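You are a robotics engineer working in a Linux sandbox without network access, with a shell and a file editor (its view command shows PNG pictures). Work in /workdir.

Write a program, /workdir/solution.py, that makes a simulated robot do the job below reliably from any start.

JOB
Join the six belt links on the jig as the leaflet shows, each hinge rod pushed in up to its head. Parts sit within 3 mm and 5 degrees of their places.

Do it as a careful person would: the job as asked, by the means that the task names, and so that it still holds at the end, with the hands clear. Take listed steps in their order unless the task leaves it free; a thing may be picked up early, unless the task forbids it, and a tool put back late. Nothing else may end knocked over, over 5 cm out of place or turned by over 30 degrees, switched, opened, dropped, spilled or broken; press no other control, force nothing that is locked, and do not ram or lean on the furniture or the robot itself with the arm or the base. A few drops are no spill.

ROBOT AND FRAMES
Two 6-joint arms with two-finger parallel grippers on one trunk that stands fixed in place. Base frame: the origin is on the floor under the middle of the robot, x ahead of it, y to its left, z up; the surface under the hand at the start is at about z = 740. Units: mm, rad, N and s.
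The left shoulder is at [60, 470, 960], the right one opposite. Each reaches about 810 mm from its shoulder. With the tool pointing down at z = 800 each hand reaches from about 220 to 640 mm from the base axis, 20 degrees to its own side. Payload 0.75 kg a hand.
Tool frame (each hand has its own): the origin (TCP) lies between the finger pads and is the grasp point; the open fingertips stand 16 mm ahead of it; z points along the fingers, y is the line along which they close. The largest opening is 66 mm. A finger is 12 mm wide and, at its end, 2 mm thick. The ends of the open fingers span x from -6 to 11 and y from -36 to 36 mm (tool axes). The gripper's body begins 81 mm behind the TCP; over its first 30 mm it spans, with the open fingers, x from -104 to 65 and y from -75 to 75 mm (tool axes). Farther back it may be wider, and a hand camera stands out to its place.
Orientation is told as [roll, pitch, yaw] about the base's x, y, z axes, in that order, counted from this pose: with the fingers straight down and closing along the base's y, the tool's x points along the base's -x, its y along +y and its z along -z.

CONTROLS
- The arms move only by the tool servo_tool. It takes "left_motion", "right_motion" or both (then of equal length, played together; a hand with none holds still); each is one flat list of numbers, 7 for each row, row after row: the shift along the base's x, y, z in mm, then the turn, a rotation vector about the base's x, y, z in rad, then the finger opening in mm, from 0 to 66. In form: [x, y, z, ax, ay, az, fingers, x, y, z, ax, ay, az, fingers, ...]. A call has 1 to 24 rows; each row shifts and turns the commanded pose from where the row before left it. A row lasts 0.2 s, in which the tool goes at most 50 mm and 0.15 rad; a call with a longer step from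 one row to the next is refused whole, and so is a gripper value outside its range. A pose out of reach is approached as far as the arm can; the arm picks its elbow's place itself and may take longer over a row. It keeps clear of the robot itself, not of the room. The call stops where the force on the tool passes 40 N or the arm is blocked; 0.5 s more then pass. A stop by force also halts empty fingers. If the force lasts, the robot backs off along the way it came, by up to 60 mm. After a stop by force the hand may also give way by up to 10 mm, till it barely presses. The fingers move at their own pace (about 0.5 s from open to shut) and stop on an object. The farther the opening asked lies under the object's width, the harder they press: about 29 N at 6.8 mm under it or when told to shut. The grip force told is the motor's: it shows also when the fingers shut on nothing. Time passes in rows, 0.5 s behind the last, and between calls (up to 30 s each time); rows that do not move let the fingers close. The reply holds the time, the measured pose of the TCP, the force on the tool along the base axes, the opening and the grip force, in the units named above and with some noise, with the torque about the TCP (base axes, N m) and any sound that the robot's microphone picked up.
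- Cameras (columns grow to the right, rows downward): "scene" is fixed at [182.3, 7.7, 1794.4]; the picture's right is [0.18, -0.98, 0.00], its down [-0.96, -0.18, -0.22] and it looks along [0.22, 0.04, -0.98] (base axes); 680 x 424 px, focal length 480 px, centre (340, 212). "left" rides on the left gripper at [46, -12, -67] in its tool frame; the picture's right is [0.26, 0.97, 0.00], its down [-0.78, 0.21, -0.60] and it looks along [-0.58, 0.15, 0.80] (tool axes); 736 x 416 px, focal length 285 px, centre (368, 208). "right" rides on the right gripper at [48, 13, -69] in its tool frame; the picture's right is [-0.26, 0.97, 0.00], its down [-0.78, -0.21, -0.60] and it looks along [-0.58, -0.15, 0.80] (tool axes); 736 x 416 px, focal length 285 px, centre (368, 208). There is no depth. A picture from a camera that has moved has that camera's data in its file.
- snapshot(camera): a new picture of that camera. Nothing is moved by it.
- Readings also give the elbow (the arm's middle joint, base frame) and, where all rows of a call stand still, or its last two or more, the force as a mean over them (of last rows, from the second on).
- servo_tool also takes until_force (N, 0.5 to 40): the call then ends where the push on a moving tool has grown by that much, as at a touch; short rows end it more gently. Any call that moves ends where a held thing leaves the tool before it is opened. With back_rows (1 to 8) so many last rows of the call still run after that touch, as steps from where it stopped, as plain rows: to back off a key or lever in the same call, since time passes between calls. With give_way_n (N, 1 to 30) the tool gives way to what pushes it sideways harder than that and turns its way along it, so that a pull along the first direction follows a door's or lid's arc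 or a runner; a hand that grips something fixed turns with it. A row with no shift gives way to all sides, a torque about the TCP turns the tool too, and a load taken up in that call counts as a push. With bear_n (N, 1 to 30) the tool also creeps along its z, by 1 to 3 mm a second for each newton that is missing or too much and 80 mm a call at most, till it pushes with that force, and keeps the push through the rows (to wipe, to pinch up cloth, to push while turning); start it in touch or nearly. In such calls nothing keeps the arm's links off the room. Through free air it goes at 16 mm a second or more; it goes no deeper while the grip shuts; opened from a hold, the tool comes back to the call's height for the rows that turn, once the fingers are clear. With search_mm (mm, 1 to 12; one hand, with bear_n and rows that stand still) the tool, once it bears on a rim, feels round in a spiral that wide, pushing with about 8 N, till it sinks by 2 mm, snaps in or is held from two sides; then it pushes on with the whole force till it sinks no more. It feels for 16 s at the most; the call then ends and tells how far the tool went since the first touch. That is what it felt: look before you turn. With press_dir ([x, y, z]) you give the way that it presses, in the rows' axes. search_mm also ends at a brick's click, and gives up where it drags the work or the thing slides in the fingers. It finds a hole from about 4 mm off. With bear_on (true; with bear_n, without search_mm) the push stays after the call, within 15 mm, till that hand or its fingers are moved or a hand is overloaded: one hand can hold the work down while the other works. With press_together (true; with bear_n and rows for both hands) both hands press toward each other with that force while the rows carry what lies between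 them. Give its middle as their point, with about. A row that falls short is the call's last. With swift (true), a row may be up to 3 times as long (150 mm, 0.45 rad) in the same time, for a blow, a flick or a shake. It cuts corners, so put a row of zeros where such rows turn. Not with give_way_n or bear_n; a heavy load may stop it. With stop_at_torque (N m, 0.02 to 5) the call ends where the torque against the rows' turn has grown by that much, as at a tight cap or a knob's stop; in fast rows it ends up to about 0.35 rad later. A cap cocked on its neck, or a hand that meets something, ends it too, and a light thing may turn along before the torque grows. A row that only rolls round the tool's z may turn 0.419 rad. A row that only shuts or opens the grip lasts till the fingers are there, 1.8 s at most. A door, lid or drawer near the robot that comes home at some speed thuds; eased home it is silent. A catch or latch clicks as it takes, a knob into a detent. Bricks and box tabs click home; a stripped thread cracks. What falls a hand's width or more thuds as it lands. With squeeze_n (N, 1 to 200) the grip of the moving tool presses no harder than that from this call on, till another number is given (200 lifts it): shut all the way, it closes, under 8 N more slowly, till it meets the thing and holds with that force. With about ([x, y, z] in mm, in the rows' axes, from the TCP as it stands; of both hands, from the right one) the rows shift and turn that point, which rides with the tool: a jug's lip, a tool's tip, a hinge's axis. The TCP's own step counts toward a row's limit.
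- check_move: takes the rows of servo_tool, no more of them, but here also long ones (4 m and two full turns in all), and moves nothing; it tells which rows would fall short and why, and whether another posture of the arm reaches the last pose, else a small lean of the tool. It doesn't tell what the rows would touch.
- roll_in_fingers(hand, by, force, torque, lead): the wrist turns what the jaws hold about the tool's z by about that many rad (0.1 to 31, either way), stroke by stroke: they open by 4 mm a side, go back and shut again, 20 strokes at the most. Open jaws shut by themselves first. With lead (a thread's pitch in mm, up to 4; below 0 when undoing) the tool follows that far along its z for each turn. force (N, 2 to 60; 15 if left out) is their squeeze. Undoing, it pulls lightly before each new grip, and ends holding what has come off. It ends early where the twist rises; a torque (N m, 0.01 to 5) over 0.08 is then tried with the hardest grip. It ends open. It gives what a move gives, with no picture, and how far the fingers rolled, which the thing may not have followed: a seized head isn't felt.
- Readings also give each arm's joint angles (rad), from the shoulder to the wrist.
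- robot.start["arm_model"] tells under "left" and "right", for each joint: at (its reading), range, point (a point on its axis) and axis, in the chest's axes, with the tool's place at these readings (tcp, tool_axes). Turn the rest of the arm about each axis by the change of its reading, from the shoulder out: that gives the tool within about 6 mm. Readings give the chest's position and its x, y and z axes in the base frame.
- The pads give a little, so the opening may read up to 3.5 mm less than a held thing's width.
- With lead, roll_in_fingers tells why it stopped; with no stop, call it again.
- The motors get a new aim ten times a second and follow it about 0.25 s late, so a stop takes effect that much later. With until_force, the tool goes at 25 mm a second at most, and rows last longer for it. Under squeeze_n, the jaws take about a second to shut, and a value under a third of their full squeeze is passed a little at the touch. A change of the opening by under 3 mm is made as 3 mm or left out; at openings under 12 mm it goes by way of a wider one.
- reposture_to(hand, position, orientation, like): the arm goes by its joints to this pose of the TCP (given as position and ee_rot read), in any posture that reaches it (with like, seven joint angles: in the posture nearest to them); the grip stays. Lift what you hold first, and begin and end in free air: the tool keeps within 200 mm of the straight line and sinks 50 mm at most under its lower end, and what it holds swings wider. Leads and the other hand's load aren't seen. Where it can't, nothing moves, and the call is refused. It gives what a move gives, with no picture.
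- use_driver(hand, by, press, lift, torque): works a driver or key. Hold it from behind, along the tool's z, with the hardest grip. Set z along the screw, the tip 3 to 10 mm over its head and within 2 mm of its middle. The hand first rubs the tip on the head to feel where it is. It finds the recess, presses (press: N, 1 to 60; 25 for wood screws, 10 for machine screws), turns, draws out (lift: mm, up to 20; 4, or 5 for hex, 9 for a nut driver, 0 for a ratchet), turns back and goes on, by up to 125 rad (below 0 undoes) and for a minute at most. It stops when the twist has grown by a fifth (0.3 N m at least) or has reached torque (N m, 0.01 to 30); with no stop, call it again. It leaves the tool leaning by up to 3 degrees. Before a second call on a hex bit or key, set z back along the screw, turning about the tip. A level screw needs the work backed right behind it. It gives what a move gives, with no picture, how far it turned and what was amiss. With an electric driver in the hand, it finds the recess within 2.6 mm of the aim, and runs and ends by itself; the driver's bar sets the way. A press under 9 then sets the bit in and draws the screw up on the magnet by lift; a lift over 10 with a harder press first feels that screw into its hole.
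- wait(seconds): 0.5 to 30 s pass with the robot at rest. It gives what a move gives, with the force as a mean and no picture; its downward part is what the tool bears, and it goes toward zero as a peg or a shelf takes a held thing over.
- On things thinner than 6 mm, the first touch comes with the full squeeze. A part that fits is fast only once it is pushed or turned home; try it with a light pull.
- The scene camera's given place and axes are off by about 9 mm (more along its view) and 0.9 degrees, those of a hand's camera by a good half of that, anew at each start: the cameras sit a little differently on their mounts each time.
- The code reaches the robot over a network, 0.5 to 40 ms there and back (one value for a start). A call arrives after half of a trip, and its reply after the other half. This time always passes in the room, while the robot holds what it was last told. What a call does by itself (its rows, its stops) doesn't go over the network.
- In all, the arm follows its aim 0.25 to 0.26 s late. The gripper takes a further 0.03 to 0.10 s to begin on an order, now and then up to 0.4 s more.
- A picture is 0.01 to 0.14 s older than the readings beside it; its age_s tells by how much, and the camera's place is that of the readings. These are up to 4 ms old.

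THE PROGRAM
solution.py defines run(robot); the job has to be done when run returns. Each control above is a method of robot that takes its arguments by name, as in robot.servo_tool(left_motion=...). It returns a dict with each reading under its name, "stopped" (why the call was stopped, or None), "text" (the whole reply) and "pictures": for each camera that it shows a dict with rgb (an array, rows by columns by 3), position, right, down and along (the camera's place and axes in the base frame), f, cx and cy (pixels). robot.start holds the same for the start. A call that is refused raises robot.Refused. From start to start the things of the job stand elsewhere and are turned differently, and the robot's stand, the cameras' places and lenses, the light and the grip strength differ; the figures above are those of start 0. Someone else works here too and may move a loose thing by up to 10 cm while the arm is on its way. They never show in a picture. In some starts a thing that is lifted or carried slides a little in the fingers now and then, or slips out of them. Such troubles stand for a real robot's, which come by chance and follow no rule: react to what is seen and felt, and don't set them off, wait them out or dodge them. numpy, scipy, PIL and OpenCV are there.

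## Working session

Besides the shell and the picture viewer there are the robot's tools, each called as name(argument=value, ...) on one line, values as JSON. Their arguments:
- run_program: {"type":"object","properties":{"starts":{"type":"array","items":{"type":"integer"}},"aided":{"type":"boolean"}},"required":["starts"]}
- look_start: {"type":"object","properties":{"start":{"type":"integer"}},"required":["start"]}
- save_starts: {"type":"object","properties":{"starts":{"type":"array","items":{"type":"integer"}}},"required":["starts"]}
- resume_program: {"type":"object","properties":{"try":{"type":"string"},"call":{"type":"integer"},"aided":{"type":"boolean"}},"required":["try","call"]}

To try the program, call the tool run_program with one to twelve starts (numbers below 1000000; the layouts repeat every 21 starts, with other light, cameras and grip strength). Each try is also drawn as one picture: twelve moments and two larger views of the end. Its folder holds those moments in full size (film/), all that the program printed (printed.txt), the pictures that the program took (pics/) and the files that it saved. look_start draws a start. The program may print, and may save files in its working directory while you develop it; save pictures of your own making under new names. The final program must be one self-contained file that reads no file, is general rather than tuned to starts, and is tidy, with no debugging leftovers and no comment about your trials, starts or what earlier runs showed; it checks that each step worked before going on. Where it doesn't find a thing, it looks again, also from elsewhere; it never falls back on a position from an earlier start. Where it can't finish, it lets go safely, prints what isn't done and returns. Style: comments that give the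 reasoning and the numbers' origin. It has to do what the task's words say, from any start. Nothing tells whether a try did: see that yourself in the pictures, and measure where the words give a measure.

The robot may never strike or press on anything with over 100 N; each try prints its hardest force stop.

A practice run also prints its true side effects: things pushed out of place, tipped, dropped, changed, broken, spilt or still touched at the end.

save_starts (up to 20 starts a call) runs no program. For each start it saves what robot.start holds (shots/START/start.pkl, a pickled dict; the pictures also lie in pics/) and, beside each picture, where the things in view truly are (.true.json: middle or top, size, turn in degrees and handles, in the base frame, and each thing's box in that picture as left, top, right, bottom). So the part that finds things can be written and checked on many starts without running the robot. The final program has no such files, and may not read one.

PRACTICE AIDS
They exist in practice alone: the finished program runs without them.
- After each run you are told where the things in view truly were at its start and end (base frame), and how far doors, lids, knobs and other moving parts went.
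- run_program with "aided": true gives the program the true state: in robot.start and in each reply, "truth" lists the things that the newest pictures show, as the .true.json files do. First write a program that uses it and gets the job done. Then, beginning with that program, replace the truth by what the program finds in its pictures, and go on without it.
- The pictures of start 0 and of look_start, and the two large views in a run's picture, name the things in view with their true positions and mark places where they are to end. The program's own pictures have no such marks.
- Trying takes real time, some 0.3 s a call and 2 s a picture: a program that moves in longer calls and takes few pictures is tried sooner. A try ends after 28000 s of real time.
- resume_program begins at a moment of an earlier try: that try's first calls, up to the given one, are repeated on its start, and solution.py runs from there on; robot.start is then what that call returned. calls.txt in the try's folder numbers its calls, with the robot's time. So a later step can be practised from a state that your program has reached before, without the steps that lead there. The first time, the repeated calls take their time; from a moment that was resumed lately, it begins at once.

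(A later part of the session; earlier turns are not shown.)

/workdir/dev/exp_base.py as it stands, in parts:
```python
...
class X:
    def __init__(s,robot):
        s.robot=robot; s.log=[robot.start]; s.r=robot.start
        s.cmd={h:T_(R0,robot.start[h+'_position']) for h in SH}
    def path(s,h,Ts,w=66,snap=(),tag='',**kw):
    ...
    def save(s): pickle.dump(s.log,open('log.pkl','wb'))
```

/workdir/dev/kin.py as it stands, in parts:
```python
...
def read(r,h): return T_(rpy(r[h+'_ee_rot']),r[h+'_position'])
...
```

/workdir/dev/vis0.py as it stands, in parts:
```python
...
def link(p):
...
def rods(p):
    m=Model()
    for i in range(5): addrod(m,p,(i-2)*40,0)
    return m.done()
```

```bash
cd /workdir; mkdir -p src; cat > src/10_base.py <<'EOF'
import itertools

import cv2
import numpy as np
from scipy.spatial import ConvexHull
from scipy.spatial.transform import Rotation

HANDS = ("left", "right")
TABLE = 740.0                   # height of the work surface, from the task


class GiveUp(Exception):
    """The job can't be carried on."""


# ---------------------------------------------------------------- poses

def rot(axis, angle):
    c, s = np.cos(angle), np.sin(angle)
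    i, j = {"x": (1, 2), "y": (2, 0), "z": (0, 1)}[axis]
    R = np.eye(3)
    R[i, i], R[i, j], R[j, i], R[j, j] = c, -s, s, c
    return R


def pose(p=(0, 0, 0), R=None):
    T = np.eye(4)
    T[:3, 3] = p
    if R is not None:
        T[:3, :3] = R
    return T


def inv(T):
    return pose(-T[:3, :3].T @ T[:3, 3], T[:3, :3].T)


def apply(T, points):
    return np.asarray(points, float) @ T[:3, :3].T + T[:3, 3]


def twist(x):
    """The pose of a shift x[:3] and a rotation vector x[3:]."""
    return pose(x[:3], Rotation.from_rotvec(x[3:]).as_matrix())


def step(A, B):
    """Shift and rotation vector, both in the outer frame, that lead from pose A to B."""
    turn = Rotation.from_matrix(B[:3, :3] @ A[:3, :3].T).as_rotvec()
    return np.r_[B[:3, 3] - A[:3, 3], turn]


def offset(A, B):
    """Pose B as a shift and a rotation vector in the axes of A."""
    return step(np.eye(4), inv(A) @ B)


def shifted(T, by):
    return pose(by) @ T


def norm(v):
    return float(np.linalg.norm(v))


def heading(T):
    """Direction of a part's long (y) axis over the table."""
    return np.arctan2(T[1, 1], T[0, 1])


def flat(x, y, z, direction):
    """A level pose whose y axis points in this direction."""
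    return pose((x, y, z), rot("z", direction - np.pi / 2))


EOF
cat > src/20_shapes.py <<'EOF'
# ---------------------------------------------------------------- shapes

class Shape:
    """A part as the cameras see it: points on its edges, and solids that hide things."""

    def __init__(self, colour=None):
        self.colour = colour
        self.edges = np.zeros((0, 4, 3))    # point, tangent, normals of the two faces
        self.rounds = []                    # cones along y, whose outline depends on the view
        self.solids = []                    # (planes, middle, radius)

    def solid(self, corners):
        corners = np.array(corners, float)
        planes = np.unique(ConvexHull(corners).equations.round(6), axis=0)
        middle = corners.mean(0)
        self.solids.append((planes, middle, np.linalg.norm(corners - middle, axis=1).max()))

    def line(self, a, b, n1, n2, gap=2.5):
        a, b = np.array(a, float), np.array(b, float)
        count = max(1, round(norm(b - a) / gap))
        rows = [(a + (b - a) * (k + 0.5) / count, (b - a) / norm(b - a), n1, n2)
                for k in range(count)]
        self.edges = np.concatenate([self.edges, rows])

    def block(self, x, y, low, z0, z1, top=None, foot=True, gap=2.5):
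        """An upright block of half sizes low, tapering to the half sizes top."""
        top = top or low
        signs = ((-1, -1), (1, -1), (1, 1), (-1, 1))
        lo = np.array([(x + a * low[0], y + b * low[1], z0) for a, b in signs], float)
        hi = np.array([(x + a * top[0], y + b * top[1], z1) for a, b in signs], float)
        sides = np.cross(np.roll(lo, -1, 0) - lo, hi - lo)
        for i in range(4):
            self.line(hi[i - 1], hi[i], sides[i - 1], (0, 0, 1), gap)
            self.line(lo[i], hi[i], sides[i - 1], sides[i], gap)
            if foot:
                self.line(lo[i - 1], lo[i], sides[i - 1], (0, 0, -1), gap)
        self.solid(np.r_[lo, hi])

    def ring(self, x, y, z, radius, face, bore=False):
        """A circle round the y direction on an end face that looks along face * y."""
        rows = []
        for a in (np.arange(14) + 0.5) * 2 * np.pi / 14:
            out, end = np.array([np.cos(a), 0, np.sin(a)]), (0, face, 0)
            rows.append(((x, y, z) + radius * out, (-out[2], 0, out[0]), end, end if bore else out))
        self.edges = np.concatenate([self.edges, rows])

    def cone(self, x, z, y0, y1, r0, r1):
        self.rounds.append((x, z, y0, y1, r0, r1))
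        self.solid([(x + r * np.cos(a), y, z + r * np.sin(a))
                    for y, r in ((y0, r0), (y1, r1)) for a in np.arange(10) * np.pi / 5])

    def outline(self, eye):
        """Points and tangents of the edges that face an eye (given in the part's frame)."""
        facing = (np.einsum("nkj,nj->nk", self.edges[:, 2:], eye - self.edges[:, 0]) > 0).any(1)
        points, tangents = [self.edges[facing, 0]], [self.edges[facing, 1]]
        for x, z, y0, y1, r0, r1 in self.rounds:
            slope = (r1 - r0) / (y1 - y0)
            cosine = (r0 + slope * (eye[1] - y0)) / max(np.hypot(eye[0] - x, eye[2] - z), 1e-6)
            if abs(cosine) >= 1:
                continue
            y = np.arange(y0 + 1, y1, 2.0)
            r = r0 + slope * (y - y0)
            for side in (-1, 1):
                a = np.arctan2(eye[2] - z, eye[0] - x) + side * np.arccos(cosine)
                points.append(np.c_[x + r * np.cos(a), y, z + r * np.sin(a)])
                tangents.append(np.tile((slope * np.cos(a), 1, slope * np.sin(a)), (len(y), 1)))
        return np.concatenate(points), np.concatenate(tangents)

    def hides(self, eye, points):
        """Which points lie behind this part for the eye (all in the part's frame)."""
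        hidden = np.zeros(len(points), bool)
        rays = points - eye
        units = rays / np.linalg.norm(rays, axis=1)[:, None]
        for planes, middle, radius in self.solids:
            to = middle - eye
            near = np.flatnonzero(~hidden & (to @ to - (units @ to) ** 2 < radius ** 2))
            if len(near):
                # The solid is taken 0.2 mm small, so that it doesn't hide its own edges.
                rate = rays[near] @ planes[:, :3].T
                cut = -(planes[:, :3] @ eye + planes[:, 3] + 0.2) / np.where(rate == 0, 1e-9, rate)
                enters = np.where(rate < 0, cut, 0).max(1)
                hidden[near] = enters < np.minimum(np.where(rate >= 0, cut, 1).min(1), 1)
        return hidden


# All sizes of parts were measured by fitting these shapes to close pictures of them.
# Links and jig: x runs along the belt, y along the hinges away from the robot, z up.
PITCH = 50.0                    # from hinge to hinge
HINGE_Z = 7.0                   # hinge axis over a link's underside
BODY_Z = 14.0                   # a link's body; its rib stands on it
HALF_WIDTH = 42.0               # from a link's middle to its end faces
RIB_TOP = {"blue": 29.0, "yellow": 29.0, "white": 50.0}
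JIG_Z = TABLE + 50.0            # top of the jig's plate
TOOTH_Z = 9.0
HEAD, HEAD_RADIUS, SHAFT = 18.0, 5.5, 83.0
ROD_Z = TABLE + 29.0            # axis of a rod that lies in the rest
# The leaflet, from left to right: its steps 2 to 4 set these down, step 5 adds the rods.
BELT = ("blue", "white", "blue", "yellow", "white", "blue")


def link_shape(colour):
    """Three knuckles a side, staggered so that the link is the same after half a turn."""
    s = Shape(colour)
    s.block(0, 0, (16.9, HALF_WIDTH), 0, BODY_Z)
    s.block(0, 0, (2.2, 40), BODY_Z, RIB_TOP[colour])
    for side, y in itertools.product((-1, 1), (-35.4, -7.1, 21.2)):
        x, y = side * PITCH / 2, side * y
        s.cone(x, HINGE_Z, y - 6.1, y + 6.1, 7.1, 7.1)
        s.solid(list(itertools.product((side * 16, x), (y - 6.1, y + 6.1), (0.7, 13.3))))
        for face in (-1, 1):
            s.ring(x, y + 6.1 * face, HINGE_Z, 7.1, face)
            s.ring(x, y + 6.1 * face, HINGE_Z, 3.9, face, bore=True)
            s.line((side * 17, y + 6.1 * face, 13.3), (side * 22, y + 6.1 * face, 13.3),
                   (0, 0, 1), (0, face, 0))
    return s


def jig_shape():
    """A plate on two legs, with a pair of tapered teeth for each link."""
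    s = Shape()
    s.block(0, 0, (164, 39), -11.8, 0, gap=3)
    for k, y in itertools.product(range(6), (-26, 26)):
        s.block((k - 2.5) * PITCH, y, (5.6, 6.6), 0, 5, gap=4)
        s.block((k - 2.5) * PITCH, y, (5.6, 6.6), 5, TOOTH_Z, (3.6, 4.6), foot=False, gap=4)
    for x in (-140, 140):
        s.solid(list(itertools.product((x - 12, x + 12), (-20, 20), (-50, -12))))
    return s


def rod_shape():
    """Its origin is at the head's shoulder, and y runs to the point."""
    s = Shape("orange")
    s.cone(0, 0, -HEAD + 0.4, 0, 5.4, 5.4)
    s.cone(0, 0, 0, SHAFT - 6.5, 2.75, 2.75)
    s.cone(0, 0, SHAFT - 6.5, SHAFT, 2.75, 1.1)
    s.ring(0, -HEAD + 0.4, 0, 5.3, -1)
    s.ring(0, 0, 0, 5.3, 1)
    s.ring(0, SHAFT, 0, 1.1, 1)
    return s


# A finger in the tool frame, with y counted outward from half the opening: a wedge, and the
# round root behind it. Triangulated from the hand cameras' pictures at two openings.
FINGER_TIP = np.array([2.5, 0.0, 16.0])
FINGER_WEDGE = np.array([(7.3, 0, 16), (-2.4, 0, 16), (7.3, 2, 16), (-2.4, 2, 16),
                         (16.5, 5.2, -35), (16.5, 25, -35), (-13, 5.2, -35), (-13, 25, -35)])
FINGER_ROOT = np.array([(x, y, z) for x, z in ((16, -35), (23, -43), (24, -52), (18, -59),
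                                               (8, -81), (-22, -81), (-13, -35))
                        for y in (-0.11 * (z - 16), 28)])


def finger_shape(side, grow=0.0):
    """The finger on this side of the tool's y; grow widens it as a thing that hides others."""
    s = Shape()
    for corners in (FINGER_WEDGE, FINGER_ROOT):
        spread = [c + grow * np.array(d) for c in corners
                  for d in itertools.product((-1, 1), repeat=3)]
        s.solid(np.array(spread) * (1, side, 1))
    w = FINGER_WEDGE * (1, side, 1)
    front, back, inner, outer = (1, 0, 0.18), (-1, 0, 0.2), (0, -side, -0.1), (0, side, 0.45)
    s.line(w[0], w[1], inner, inner, 1.0)
    s.line(w[1], w[6], inner, back, 1.5)
    s.line(w[0], w[4], inner, front, 1.5)
    s.line(w[2], w[5], outer, front, 1.5)
    return s


LINKS = {colour: link_shape(colour) for colour in RIB_TOP}
JIG, ROD = jig_shape(), rod_shape()
FINGERS = {side: finger_shape(side) for side in (-1, 1)}
FINGER_SHADES = {side: finger_shape(side, grow=1.2) for side in (-1, 1)}


def fingers(tool, width, shapes=FINGER_SHADES):
    return [(shapes[side], tool @ pose((0, side * width / 2, 0))) for side in (-1, 1)]


EOF
cat > src/30_view.py <<'EOF'
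# ---------------------------------------------------------------- pictures

class View:
    """A picture, the place of its camera, and what is known to stand in the way."""

    def __init__(self, picture, camera=None, screens=()):
        self.rgb = picture["rgb"].astype(np.float32)
        self.f = picture["f"]
        self.centre = np.array([picture["cx"], picture["cy"]]) - 0.5    # pixel middles
        self.size = np.array(self.rgb.shape[1::-1])
        self.camera = told_camera(picture) if camera is None else camera
        self.screens = list(screens)
        self.smooth = cv2.GaussianBlur(self.rgb, (0, 0), 0.6)
        # Most of a picture is even, so the median slope is the grain; an edge has to top it.
        slope = np.linalg.norm(self.smooth[:, 2:] - self.smooth[:, :-2], axis=2)
        self.faint = max(3.0, 1.2 * float(np.median(slope)))
        self.cache = {}

    def project(self, points):
        """Pixels and depths of points in the world."""
        local = apply(inv(self.camera), points)
        depth = local[..., 2]
        return self.centre + self.f * local[..., :2] / np.maximum(depth, 1)[..., None], depth

    def ground(self, pixel, z):
        """Where the ray of a pixel meets the height z."""
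        ray = self.camera[:3, :3] @ np.r_[(np.asarray(pixel) - self.centre) / self.f, 1]
        return self.camera[:3, 3] + ray * (z - self.camera[2, 3]) / ray[2]

    def inside(self, points, border=3):
        uv, depth = self.project(points)
        return (depth > 15) & ((uv > border) & (uv < self.size - 1 - border)).all(-1)

    def clear(self, points, others=()):
        """Which points are in the picture with nothing in front of them."""
        seen = self.inside(points)
        for shape, T in self.screens + list(others):
            back = inv(T)
            seen[seen] = ~shape.hides(apply(back, self.camera[:3, 3]), apply(back, points[seen]))
        return seen

    def outline(self, parts):
        """The edge points of these (shape, pose) pairs that show, and their tangents."""
        points, tangents = [], []
        for shape, T in parts:
            p, t = shape.outline(apply(inv(T), self.camera[:3, 3]))
            points.append(apply(T, p))
            tangents.append(t @ T[:3, :3].T)
        points, tangents = np.concatenate(points), np.concatenate(tangents)
        seen = self.clear(points, parts)
        return points[seen], tangents[seen]

    def normals(self, points, tangents):
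        along = self.project(points + 0.1 * tangents)[0] - self.project(points)[0]
        along /= np.linalg.norm(along, axis=1)[:, None] + 1e-9
        return np.c_[-along[:, 1], along[:, 0]]

    def paint(self, colour):
        """From 0 to 1, how much each pixel looks like this colour of plastic."""
        if colour not in self.cache:
            r, g, b = np.log(cv2.GaussianBlur(self.rgb, (0, 0), 0.8) + 8).transpose(2, 0, 1)
            lit = np.maximum(r, np.maximum(g, b)) > np.log(36)
            # Colour ratios are taken against the table's, which fills most of any picture, so
            # that the camera's colour cast drops out.
            bright = g > np.percentile(g, 55)
            red, blue = r - g - np.median((r - g)[bright]), b - g - np.median((b - g)[bright])
            if colour == "blue":
                level = (blue - 0.45) / 0.2
            elif colour == "yellow":
                level = np.minimum((-blue - 0.45) / 0.3, (0.36 - red) / 0.08)
            elif colour == "orange":
                level = (red - 0.36) / 0.12
            else:
                level = np.minimum((blue - 0.06) / 0.08, (0.42 - blue) / 0.1)
                level = np.minimum(level, (g - np.median(g[bright]) + 0.45) / 0.2)
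            self.cache[colour] = (np.clip(level, 0, 1) * lit).astype(np.float32)
        return self.cache[colour]

    def lure(self, blur, colour):
        """For each of 8 directions, how much of an edge (and of the colour) is near a pixel."""
        if "edges" not in self.cache:
            gx, gy = (cv2.Sobel(self.smooth, -1, *d) / 4 for d in ((1, 0), (0, 1)))
            xx, xy, yy = (gx * gx).sum(2), (gx * gy).sum(2), (gy * gy).sum(2)
            power = np.sqrt(xx + yy)
            level = power ** 2 / (power ** 2 + (3 * self.faint) ** 2)
            double = np.arctan2(2 * xy, xx - yy)
            maps = np.array([level * np.maximum(np.cos(double - k * np.pi / 4), 0) ** 3
                             for k in range(8)], np.float32)
            self.cache["edges"] = maps - 0.5 * maps.mean(0)     # clutter is no edge
        if (blur, colour) not in self.cache:
            # Blurring thins a line out; the gain gives it back its height.
            maps = np.array([cv2.GaussianBlur(m, (0, 0), blur) for m in self.cache["edges"]])
            maps = np.tanh(maps * (0.6 + 0.6 * blur))
            if colour:
                maps += 0.5 * cv2.GaussianBlur(self.paint(colour), (0, 0), blur)
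            self.cache[blur, colour] = maps
        return self.cache[blur, colour]

    def nearest_edges(self, uv, normals, reach):
        """Distance along each normal to the likeliest edge, and that edge's strength."""
        s = np.arange(-reach - 1, reach + 1.01, 0.5)
        profile = 0
        for k in (-1, 0, 1):
            start = uv + k * normals[:, ::-1] * (1, -1)
            at = (start[:, None] + s[:, None] * normals[:, None]).astype(np.float32)
            profile = profile + cv2.remap(self.smooth, at[..., 0], at[..., 1], cv2.INTER_LINEAR,
                                          borderMode=cv2.BORDER_REPLICATE) / 3
        slope, s = np.linalg.norm(profile[:, 2:] - profile[:, :-2], axis=2), s[1:-1]
        middle = slope[:, 1:-1]
        peaks = (middle >= slope[:, 2:]) & (middle > slope[:, :-2])
        merit = peaks * np.sqrt(middle) * np.exp(-0.5 * (s[1:-1] / (0.6 * reach)) ** 2)
        rows, best = np.arange(len(uv)), merit.argmax(1) + 1
        a, b, c = (slope[rows, best + k] for k in (-1, 0, 1))
        found = merit.max(1) > 0
        fine = np.where(found, 0.25 * (a - c) / np.minimum(a - 2 * b + c, -1e-6), 0)
        return s[best] + fine, b * found


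def told_camera(picture):
    axes = np.array([picture["right"], picture["down"], picture["along"]], float).T
    return pose(picture["position"], Rotation.from_matrix(axes).as_matrix())


class Fit:
    """Moves a rigid group of parts till its edges lie on those of one or more pictures.

    The group is expected where parts puts it, give or take sigma (mm and rad, along and
    about the axes of the pose pivot). Afterwards move is the motion found, score the share of
    its edge points that met an edge, count their number, and spread the remaining doubt.
    """

    def __init__(self, views, parts, pivot, sigma, search=0):
        self.views, self.parts, self.pivot = views, parts, pivot
        self.sigma = np.array(sigma, float)
        self.move, self.score, self.count = np.eye(4), 0.0, 0
        self.spread = np.diag(self.sigma ** 2)
        seen = self.outlines(np.zeros(6))
        if sum(len(p) for p, _ in seen) < 12:
            return
        starts = [np.zeros(6)] + (self.search(seen[0], search) if search else [])
        tried = [self.refine(x, seen, (6, 4, 3, 2) if k == 0 else (3, 3, 2))
                 for k, x in enumerate(starts)]
        x = max(tried, key=lambda t: t[1] - 0.004 * norm(t[0] / self.sigma) ** 2)[0]
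        seen = self.outlines(x)
        self.count = sum(len(p) for p, _ in seen)
        if self.count >= 12:
            x, self.score, self.spread = self.refine(x, seen, (2, 2, 1.5))
            self.move = self.motion(x)

    def motion(self, x):
        return self.pivot @ twist(x) @ inv(self.pivot)

    def outlines(self, x):
        """What shows of the group when moved by x, given in its expected place."""
        M = self.motion(x)
        seen = [view.outline([(s, M @ T) for s, T in self.parts]) for view in self.views]
        return [(apply(inv(M), p), t @ M[:3, :3]) for p, t in seen]

    def slopes(self, view, points, x):
        """Pixels of the points, and how they change with each element of x."""
        uv = view.project(apply(self.motion(x), points))[0]
        steps = np.diag([1e-2] * 3 + [1e-4] * 3)
        return uv, np.stack([(view.project(apply(self.motion(x + d), points))[0] - uv) / d.sum()
                             for d in steps], axis=2)

    def refine(self, x, seen, reaches):
        prior = np.diag(self.sigma ** -2.0)
        for reach in reaches:
            rows, gaps, strengths = [], [], []
            M = self.motion(x)
            for view, (points, tangents) in zip(self.views, seen):
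                if len(points):
                    uv, J = self.slopes(view, points, x)
                    normals = view.normals(apply(M, points), tangents @ M[:3, :3].T)
                    gap, strength = view.nearest_edges(uv, normals, reach)
                    rows.append(np.einsum("ni,nij->nj", normals, J))
                    gaps.append(gap)
                    strengths.append(strength / view.faint)
            J, gap, strength = map(np.concatenate, (rows, gaps, strengths))
            trust = np.clip((strength - 0.5) / 3, 0, 1)
            dx = np.zeros(6)
            for _ in range(5):      # least squares that give way to outliers
                weight = trust / (1 + ((gap - J @ dx) / (0.25 * reach)) ** 2)
                normal = (J.T * weight) @ J + prior
                dx = np.linalg.solve(normal, (J.T * weight) @ gap - prior @ x)
            x = x + dx
        met = np.clip(strength / 2, 0, 1) * np.exp(-0.5 * ((gap - J @ dx) / 0.6) ** 2)
        return x, float(met.mean()), np.linalg.inv(normal)

    def search(self, seen, rounds):
        """Starts for refine: random poses, bred on ever sharper maps of the first picture."""
        view, rng = self.views[0], np.random.default_rng(0)
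        if len(seen[0]) < 12:
            return []
        some = rng.permutation(len(seen[0]))[:220]
        points, tangents = seen[0][some], seen[1][some]
        normals = view.normals(points, tangents)
        turn = np.round(np.arctan2(normals[:, 1], normals[:, 0]) * 8 / np.pi).astype(int) % 8
        J = np.einsum("ni,nij->nj", normals, self.slopes(view, points, np.zeros(6))[1])
        local = apply(inv(self.pivot), points).astype(np.float32)
        to_camera = inv(view.camera) @ self.pivot
        colours = {shape.colour for shape, _ in self.parts}
        colour = colours.pop() if len(colours) == 1 else None

        def merit(X, blur):
            R = to_camera[:3, :3] @ Rotation.from_rotvec(X[:, 3:]).as_matrix()
            c = R.astype(np.float32) @ local.T
            c += apply(to_camera, X[:, :3]).astype(np.float32)[:, :, None]
            scale = np.float32(view.f) / np.maximum(c[:, 2], 1)
            u, v = ((c[:, k] * scale + np.float32(view.centre[k] + 0.5)).astype(np.int32)
                    for k in (0, 1))
            within = (u >= 0) & (u < view.size[0]) & (v >= 0) & (v < view.size[1])
            hits = view.lure(blur, colour)[turn, v * within, u * within]
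            return (np.where(within, hits, 0.15).mean(1)
                    - 0.004 * ((X / self.sigma) ** 2).sum(1))

        starts = []
        for _ in range(rounds):
            X = rng.normal(size=(2000, 6)) * self.sigma
            for blur in (5.0, 5.0, 2.5, 2.5, 2.5, 1.2, 1.2):
                best = X[np.argsort(-merit(X, blur))[:50]]
                # Offspring differ by about the blur in the picture, whichever way they move.
                spread = np.linalg.inv(J.T @ J / len(J) * 4 / blur ** 2
                                       + np.diag(4 / self.sigma ** 2))
                noise = rng.normal(size=(750, 6)) @ np.linalg.cholesky(spread).T
                X = np.r_[best, np.repeat(best, 15, 0) + noise]
            starts.append(X[np.argmax(merit(X, 1.2))])
        return starts


EOF
cat > dev/dbg.py <<'EOF'
import sys,glob,pickle,time
import numpy as np
np.set_printoptions(precision=2,suppress=True,linewidth=220)
def lib():
    g={}
    src=''.join(open(f).read() for f in sorted(glob.glob('/workdir/src/*.py')))
    open('/tmp/lib_all.py','w').write(src)
    exec(compile(src,'/tmp/lib_all.py','exec'),g); return g
globals().update({k:v for k,v in lib().items() if not k.startswith('__')})
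from PIL import Image,ImageDraw
def overlay(view,parts,s=2,pad=15,full=False,text='',flip=True):
    P,T=view.outline(parts); uv=view.project(P)[0]
    if len(P)==0: full=True
    a=np.zeros(2,int) if full else np.maximum(uv.min(0)-pad,0).astype(int); b=view.size if full else np.minimum(uv.max(0)+pad,view.size).astype(int)
    im=Image.fromarray(view.rgb[a[1]:b[1],a[0]:b[0]].astype('u1')); im=im.resize((int(im.width*s),int(im.height*s)),Image.BICUBIC); d=ImageDraw.Draw(im)
    if len(P):
        gap,st=view.nearest_edges(uv,view.normals(P,T),2)
        for p,e,w in zip((uv-a+.5)*s,gap,st): d.rectangle([p[0]-(s>1.5),p[1]-(s>1.5),p[0],p[1]],fill='cyan' if w<view.faint else 'lime' if abs(e)<.8 else 'red')
    if flip: im=im.rotate(180)
    ImageDraw.Draw(im).text((2,2),text,fill='magenta'); return im
def sheet(ims,out='/workdir/my/a.png',maxw=1600):
    W=Image.new('RGB',(maxw,6000));x=y=hh=mx=0
    for im in ims:
        if x+im.width>maxw and x: x=0;y+=hh;hh=0
        W.paste(im,(x,y));x+=im.width;hh=max(hh,im.height);mx=max(mx,x)
    W.crop((0,0,mx,y+hh)).save(out)
R0=np.diag([-1.,1,-1])
def readpose(r,h): return pose(r[h+'_position'],Rotation.from_euler('xyz',r[h+'_ee_rot']).as_matrix()@R0)
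def survey(i): return pickle.load(open(glob.glob(f'/workdir/runs/00[56]_start{i}/log.pkl')[0],'rb'))
EOF
cat > /tmp/a.py <<'EOF'
import sys; sys.path.insert(0,'dev')
from dbg import *
ims=[];D=[]
for i in range(20):
    L=survey(i)
    for h in HANDS:
        out=[]
        for k in (1,3):
            r=L[k]; tool=readpose(r,h); v=View(r['pictures'][h]); t=time.time()
            parts=fingers(tool,r[h+'_width'],FINGERS)
            pv=tool@pose(FINGER_TIP,(inv(tool)@v.camera)[:3,:3])
            f=Fit([v],parts,pv,(5,5,9,.01,.01,.01),search=2)
            mount=inv(f.move@tool)@v.camera; told=inv(tool)@v.camera
            out.append((mount[:3,3],offset(told,mount),f.score))
            if i in (0,6) : ims.append(overlay(v,[(s,f.move@T) for s,T in parts],s=1.3))
        D.append(out[0][1])
        print(i,h,out[0][0],out[0][1][:3],out[0][1][3:]*57.3,out[1][0]-out[0][0],round(out[0][2],2),round(out[1][2],2),round(time.time()-t,2),round(v.faint,1))
print(np.mean(D,0),np.std(D,0))
sheet(ims)
EOF
python3 /tmp/a.py
```

```text
0 left [ 55.27 -18.51 -77.66] [ -3.25  -2.15 -15.07] [ 0.73 -0.01  0.4 ] [ 0.1  -1.16 -0.68] 0.53 0.7 0.18 3.0
0 right [ 49.55  14.41 -76.01] [ 2.11  2.2  -6.66] [ 0.23  0.   -0.16] [ 0.13 -0.73  0.3 ] 0.47 0.61 0.17 3.0
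1 left [ 44.45  -9.96 -70.95] [1.22 3.52 1.04] [ 0.66 -0.2   0.22] [ 0.35 -0.09 -0.15] 0.57 0.57 0.14 4.0
1 right [ 41.7    7.46 -59.64] [-4.23 -0.26 11.82] [ 0.11  0.21 -0.13] [ 0.12 -0.08  0.34] 0.61 0.66 0.14 3.0
2 left [ 40.84 -17.67 -62.44] [-6.53 -0.29  8.97] [ 0.93 -0.32  0.08] [-0.03 -0.3   0.4 ] 0.57 0.76 0.14 3.0
2 right [ 44.89   6.78 -73.83] [-4.63  5.47 -1.28] [ 0.14 -0.22  0.66] [-0.31  0.32  0.92] 0.6 0.67 0.14 3.0
3 left [ 52.11 -13.05 -76.5 ] [ 0.78  0.88 -7.57] [ 0.86 -0.15  0.57] [-1.03 -0.72  3.33] 0.51 0.65 0.13 4.0
3 right [ 36.97   6.14 -60.82] [-3.33  4.8  14.49] [1.08 0.34 0.08] [-0.11  0.11  0.43] 0.55 0.65 0.14 3.0
4 left [ 44.7  -13.55 -77.48] [-1.8   6.02 -5.08] [ 1.56 -0.27  0.2 ] [-0.18 -0.24  0.59] 0.59 0.71 0.15 3.0
4 right [ 51.99  19.51 -76.39] [ 5.52 -0.88 -9.29] [-0.12 -0.06 -0.55] [-1.62 -0.55  5.05] 0.42 0.65 0.14 3.0
5 left [ 42.98 -13.31 -71.11] [-1.98  4.87  1.94] [0.49 0.2  0.44] [ 0.28 -0.05 -0.3 ] 0.57 0.67 0.14 3.4
5 right [ 43.27  12.76 -63.39] [1.78 0.68 7.79] [ 0.64 -0.26 -0.2 ] [ 0.22 -0.26  0.25] 0.56 0.65 0.13 3.0
6 left [ 39.46  -9.57 -62.86] [-0.03  3.13 10.87] [ 0.75 -0.34  0.53] [-0.17 -0.05  0.72] 0.64 0.69 0.14 3.0
6 right [ 51.7   13.2  -78.01] [ -1.16   2.18 -14.84] [0.61 0.2  0.35] [ 1.01 -0.02 -2.68] 0.49 0.64 0.15 3.0
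7 left [ 47.12 -14.91 -70.42] [-2.92  0.75 -0.08] [ 1.04 -0.29 -0.18] [ 0.7  -1.12 -0.38] 0.52 0.67 0.14 3.0
7 right [ 37.78  11.13 -69.83] [ 0.71 10.65  6.14] [ 1.12 -0.2  -0.05] [ 0.3   0.2  -0.66] 0.52 0.69 0.15 3.0
8 left [ 44.23 -10.77 -70.16] [0.54 3.79 2.18] [ 0.55 -0.68  0.12] [ 0.36 -0.11 -0.71] 0.62 0.65 0.15 3.5
8 right [ 51.34  12.68 -81.39] [ -1.03   4.85 -14.53] [ 0.94 -0.09  0.41] [ 0.04 -0.16  0.06] 0.57 0.7 0.15 3.0
9 left [ 41.03 -11.65 -67.95] [-0.42  4.07  5.01] [ 0.25  0.22 -0.19] [ 0.11 -0.21  0.05] 0.64 0.71 0.16 3.0
9 right [ 46.06   6.02 -68.58] [-5.92  1.66  2.37] [ 0.71 -0.01 -0.05] [ 0.36  0.76 -0.73] 0.59 0.55 0.16 3.0
10 left [ 33.66 -13.84 -62.26] [-5.19  5.71 13.56] [0.86 0.08 0.5 ] [ 0.04 -0.56 -0.28] 0.59 0.7 0.16 3.0
10 right [ 47.83  15.7  -71.81] [ 2.01  0.56 -2.83] [ 0.83  0.01 -0.05] [ 0.29 -0.52  0.1 ] 0.58 0.69 0.15 3.0
11 left [ 50.13 -13.49 -79.72] [-0.19  4.56 -9.14] [ 0.13 -0.27  0.67] [ 0.17 -0.11 -0.09] 0.6 0.68 0.16 3.0
11 right [ 46.63  12.54 -75.87] [ 0.61  5.12 -4.34] [ 0.33  0.22 -0.36] [-0.38 -1.18  1.45] 0.54 0.64 0.17 3.0
12 left [ 47.59  -9.78 -79.04] [ 2.   6.4 -6.9] [ 0.64 -0.32  0.1 ] [-0.07 -0.09  0.44] 0.64 0.68 0.18 3.0
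12 right [ 40.1   12.82 -67.28] [1.89 5.17 6.47] [0.56 0.08 0.18] [ 0.3   0.33 -0.55] 0.61 0.74 0.2 3.8
13 left [ 45.36 -14.49 -73.77] [-2.58  4.45 -2.  ] [ 1.04 -0.36 -0.31] [ 0.23 -0.18 -0.2 ] 0.57 0.72 0.18 3.0
13 right [ 40.94  10.58 -64.02] [-0.3   2.82  8.83] [ 1.1  -0.08 -0.02] [-0.04 -0.02  0.49] 0.57 0.69 0.17 3.0
14 left [ 44.98 -11.98 -69.74] [-0.52  1.59  1.46] [ 0.95 -0.15  0.01] [-0.16  0.03  0.65] 0.58 0.67 0.17 3.0
14 right [ 51.74  14.85 -74.16] [ 0.27 -1.02 -6.63] [ 0.35 -0.17 -0.43] [ 0.07 -0.71  0.55] 0.49 0.63 0.19 3.0
15 left [ 48.3   -9.55 -74.24] [ 3.91  2.5  -3.62] [ 0.24 -0.3   0.59] [ 0.41 -0.39 -1.08] 0.61 0.6 0.17 3.0
15 right [ 45.61  12.09 -72.43] [ 0.22  2.86 -1.44] [0.61 0.05 0.05] [-0.37 -0.43  0.99] 0.58 0.69 0.18 3.0
16 left [ 47.08 -12.48 -67.22] [ 0.69 -1.18  2.51] [0.82 0.26 0.26] [ 0.27 -0.35 -0.12] 0.57 0.64 0.17 3.0
16 right [ 43.83  13.09 -71.18] [2.03 3.75 0.52] [ 0.41  0.09 -0.24] [ 0.08 -0.26  0.13] 0.54 0.69 0.16 3.0
17 left [ 48.82 -15.75 -70.98] [-3.28 -1.13 -2.42] [ 1.09  0.23 -0.19] [ 0.63  1.14 -0.57] 0.53 0.68 0.18 3.8
17 right [ 55.56  15.59 -73.56] [-0.1  -4.23 -8.56] [ 0.93 -0.11 -0.  ] [-0.66 -1.33  3.77] 0.42 0.62 0.17 3.0
18 left [ 41.63  -9.79 -66.12] [0.76 2.72 6.65] [ 0.41 -0.06 -0.51] [ 0.14 -0.2   0.14] 0.53 0.57 0.17 3.0
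18 right [ 43.97  10.75 -75.23] [-1.44  6.66 -2.17] [ 0.8  -0.04 -0.  ] [-0.39  0.18  1.02] 0.6 0.68 0.16 3.0
19 left [ 38.09  -9.66 -61.77] [ 0.13  3.78 12.68] [ 1.11 -0.22  0.56] [ 0.01 -0.    0.33] 0.58 0.65 0.15 3.0
19 right [ 51.15  18.2  -78.72] [ 4.47  2.35 -9.9 ] [ 0.91  0.09 -0.71] [-4.12  0.37 12.43] 0.4 0.69 0.15 3.0
[-0.48  2.73 -0.23  0.01 -0.    0.  ] [2.68 2.84 7.87 0.01 0.   0.01]
```

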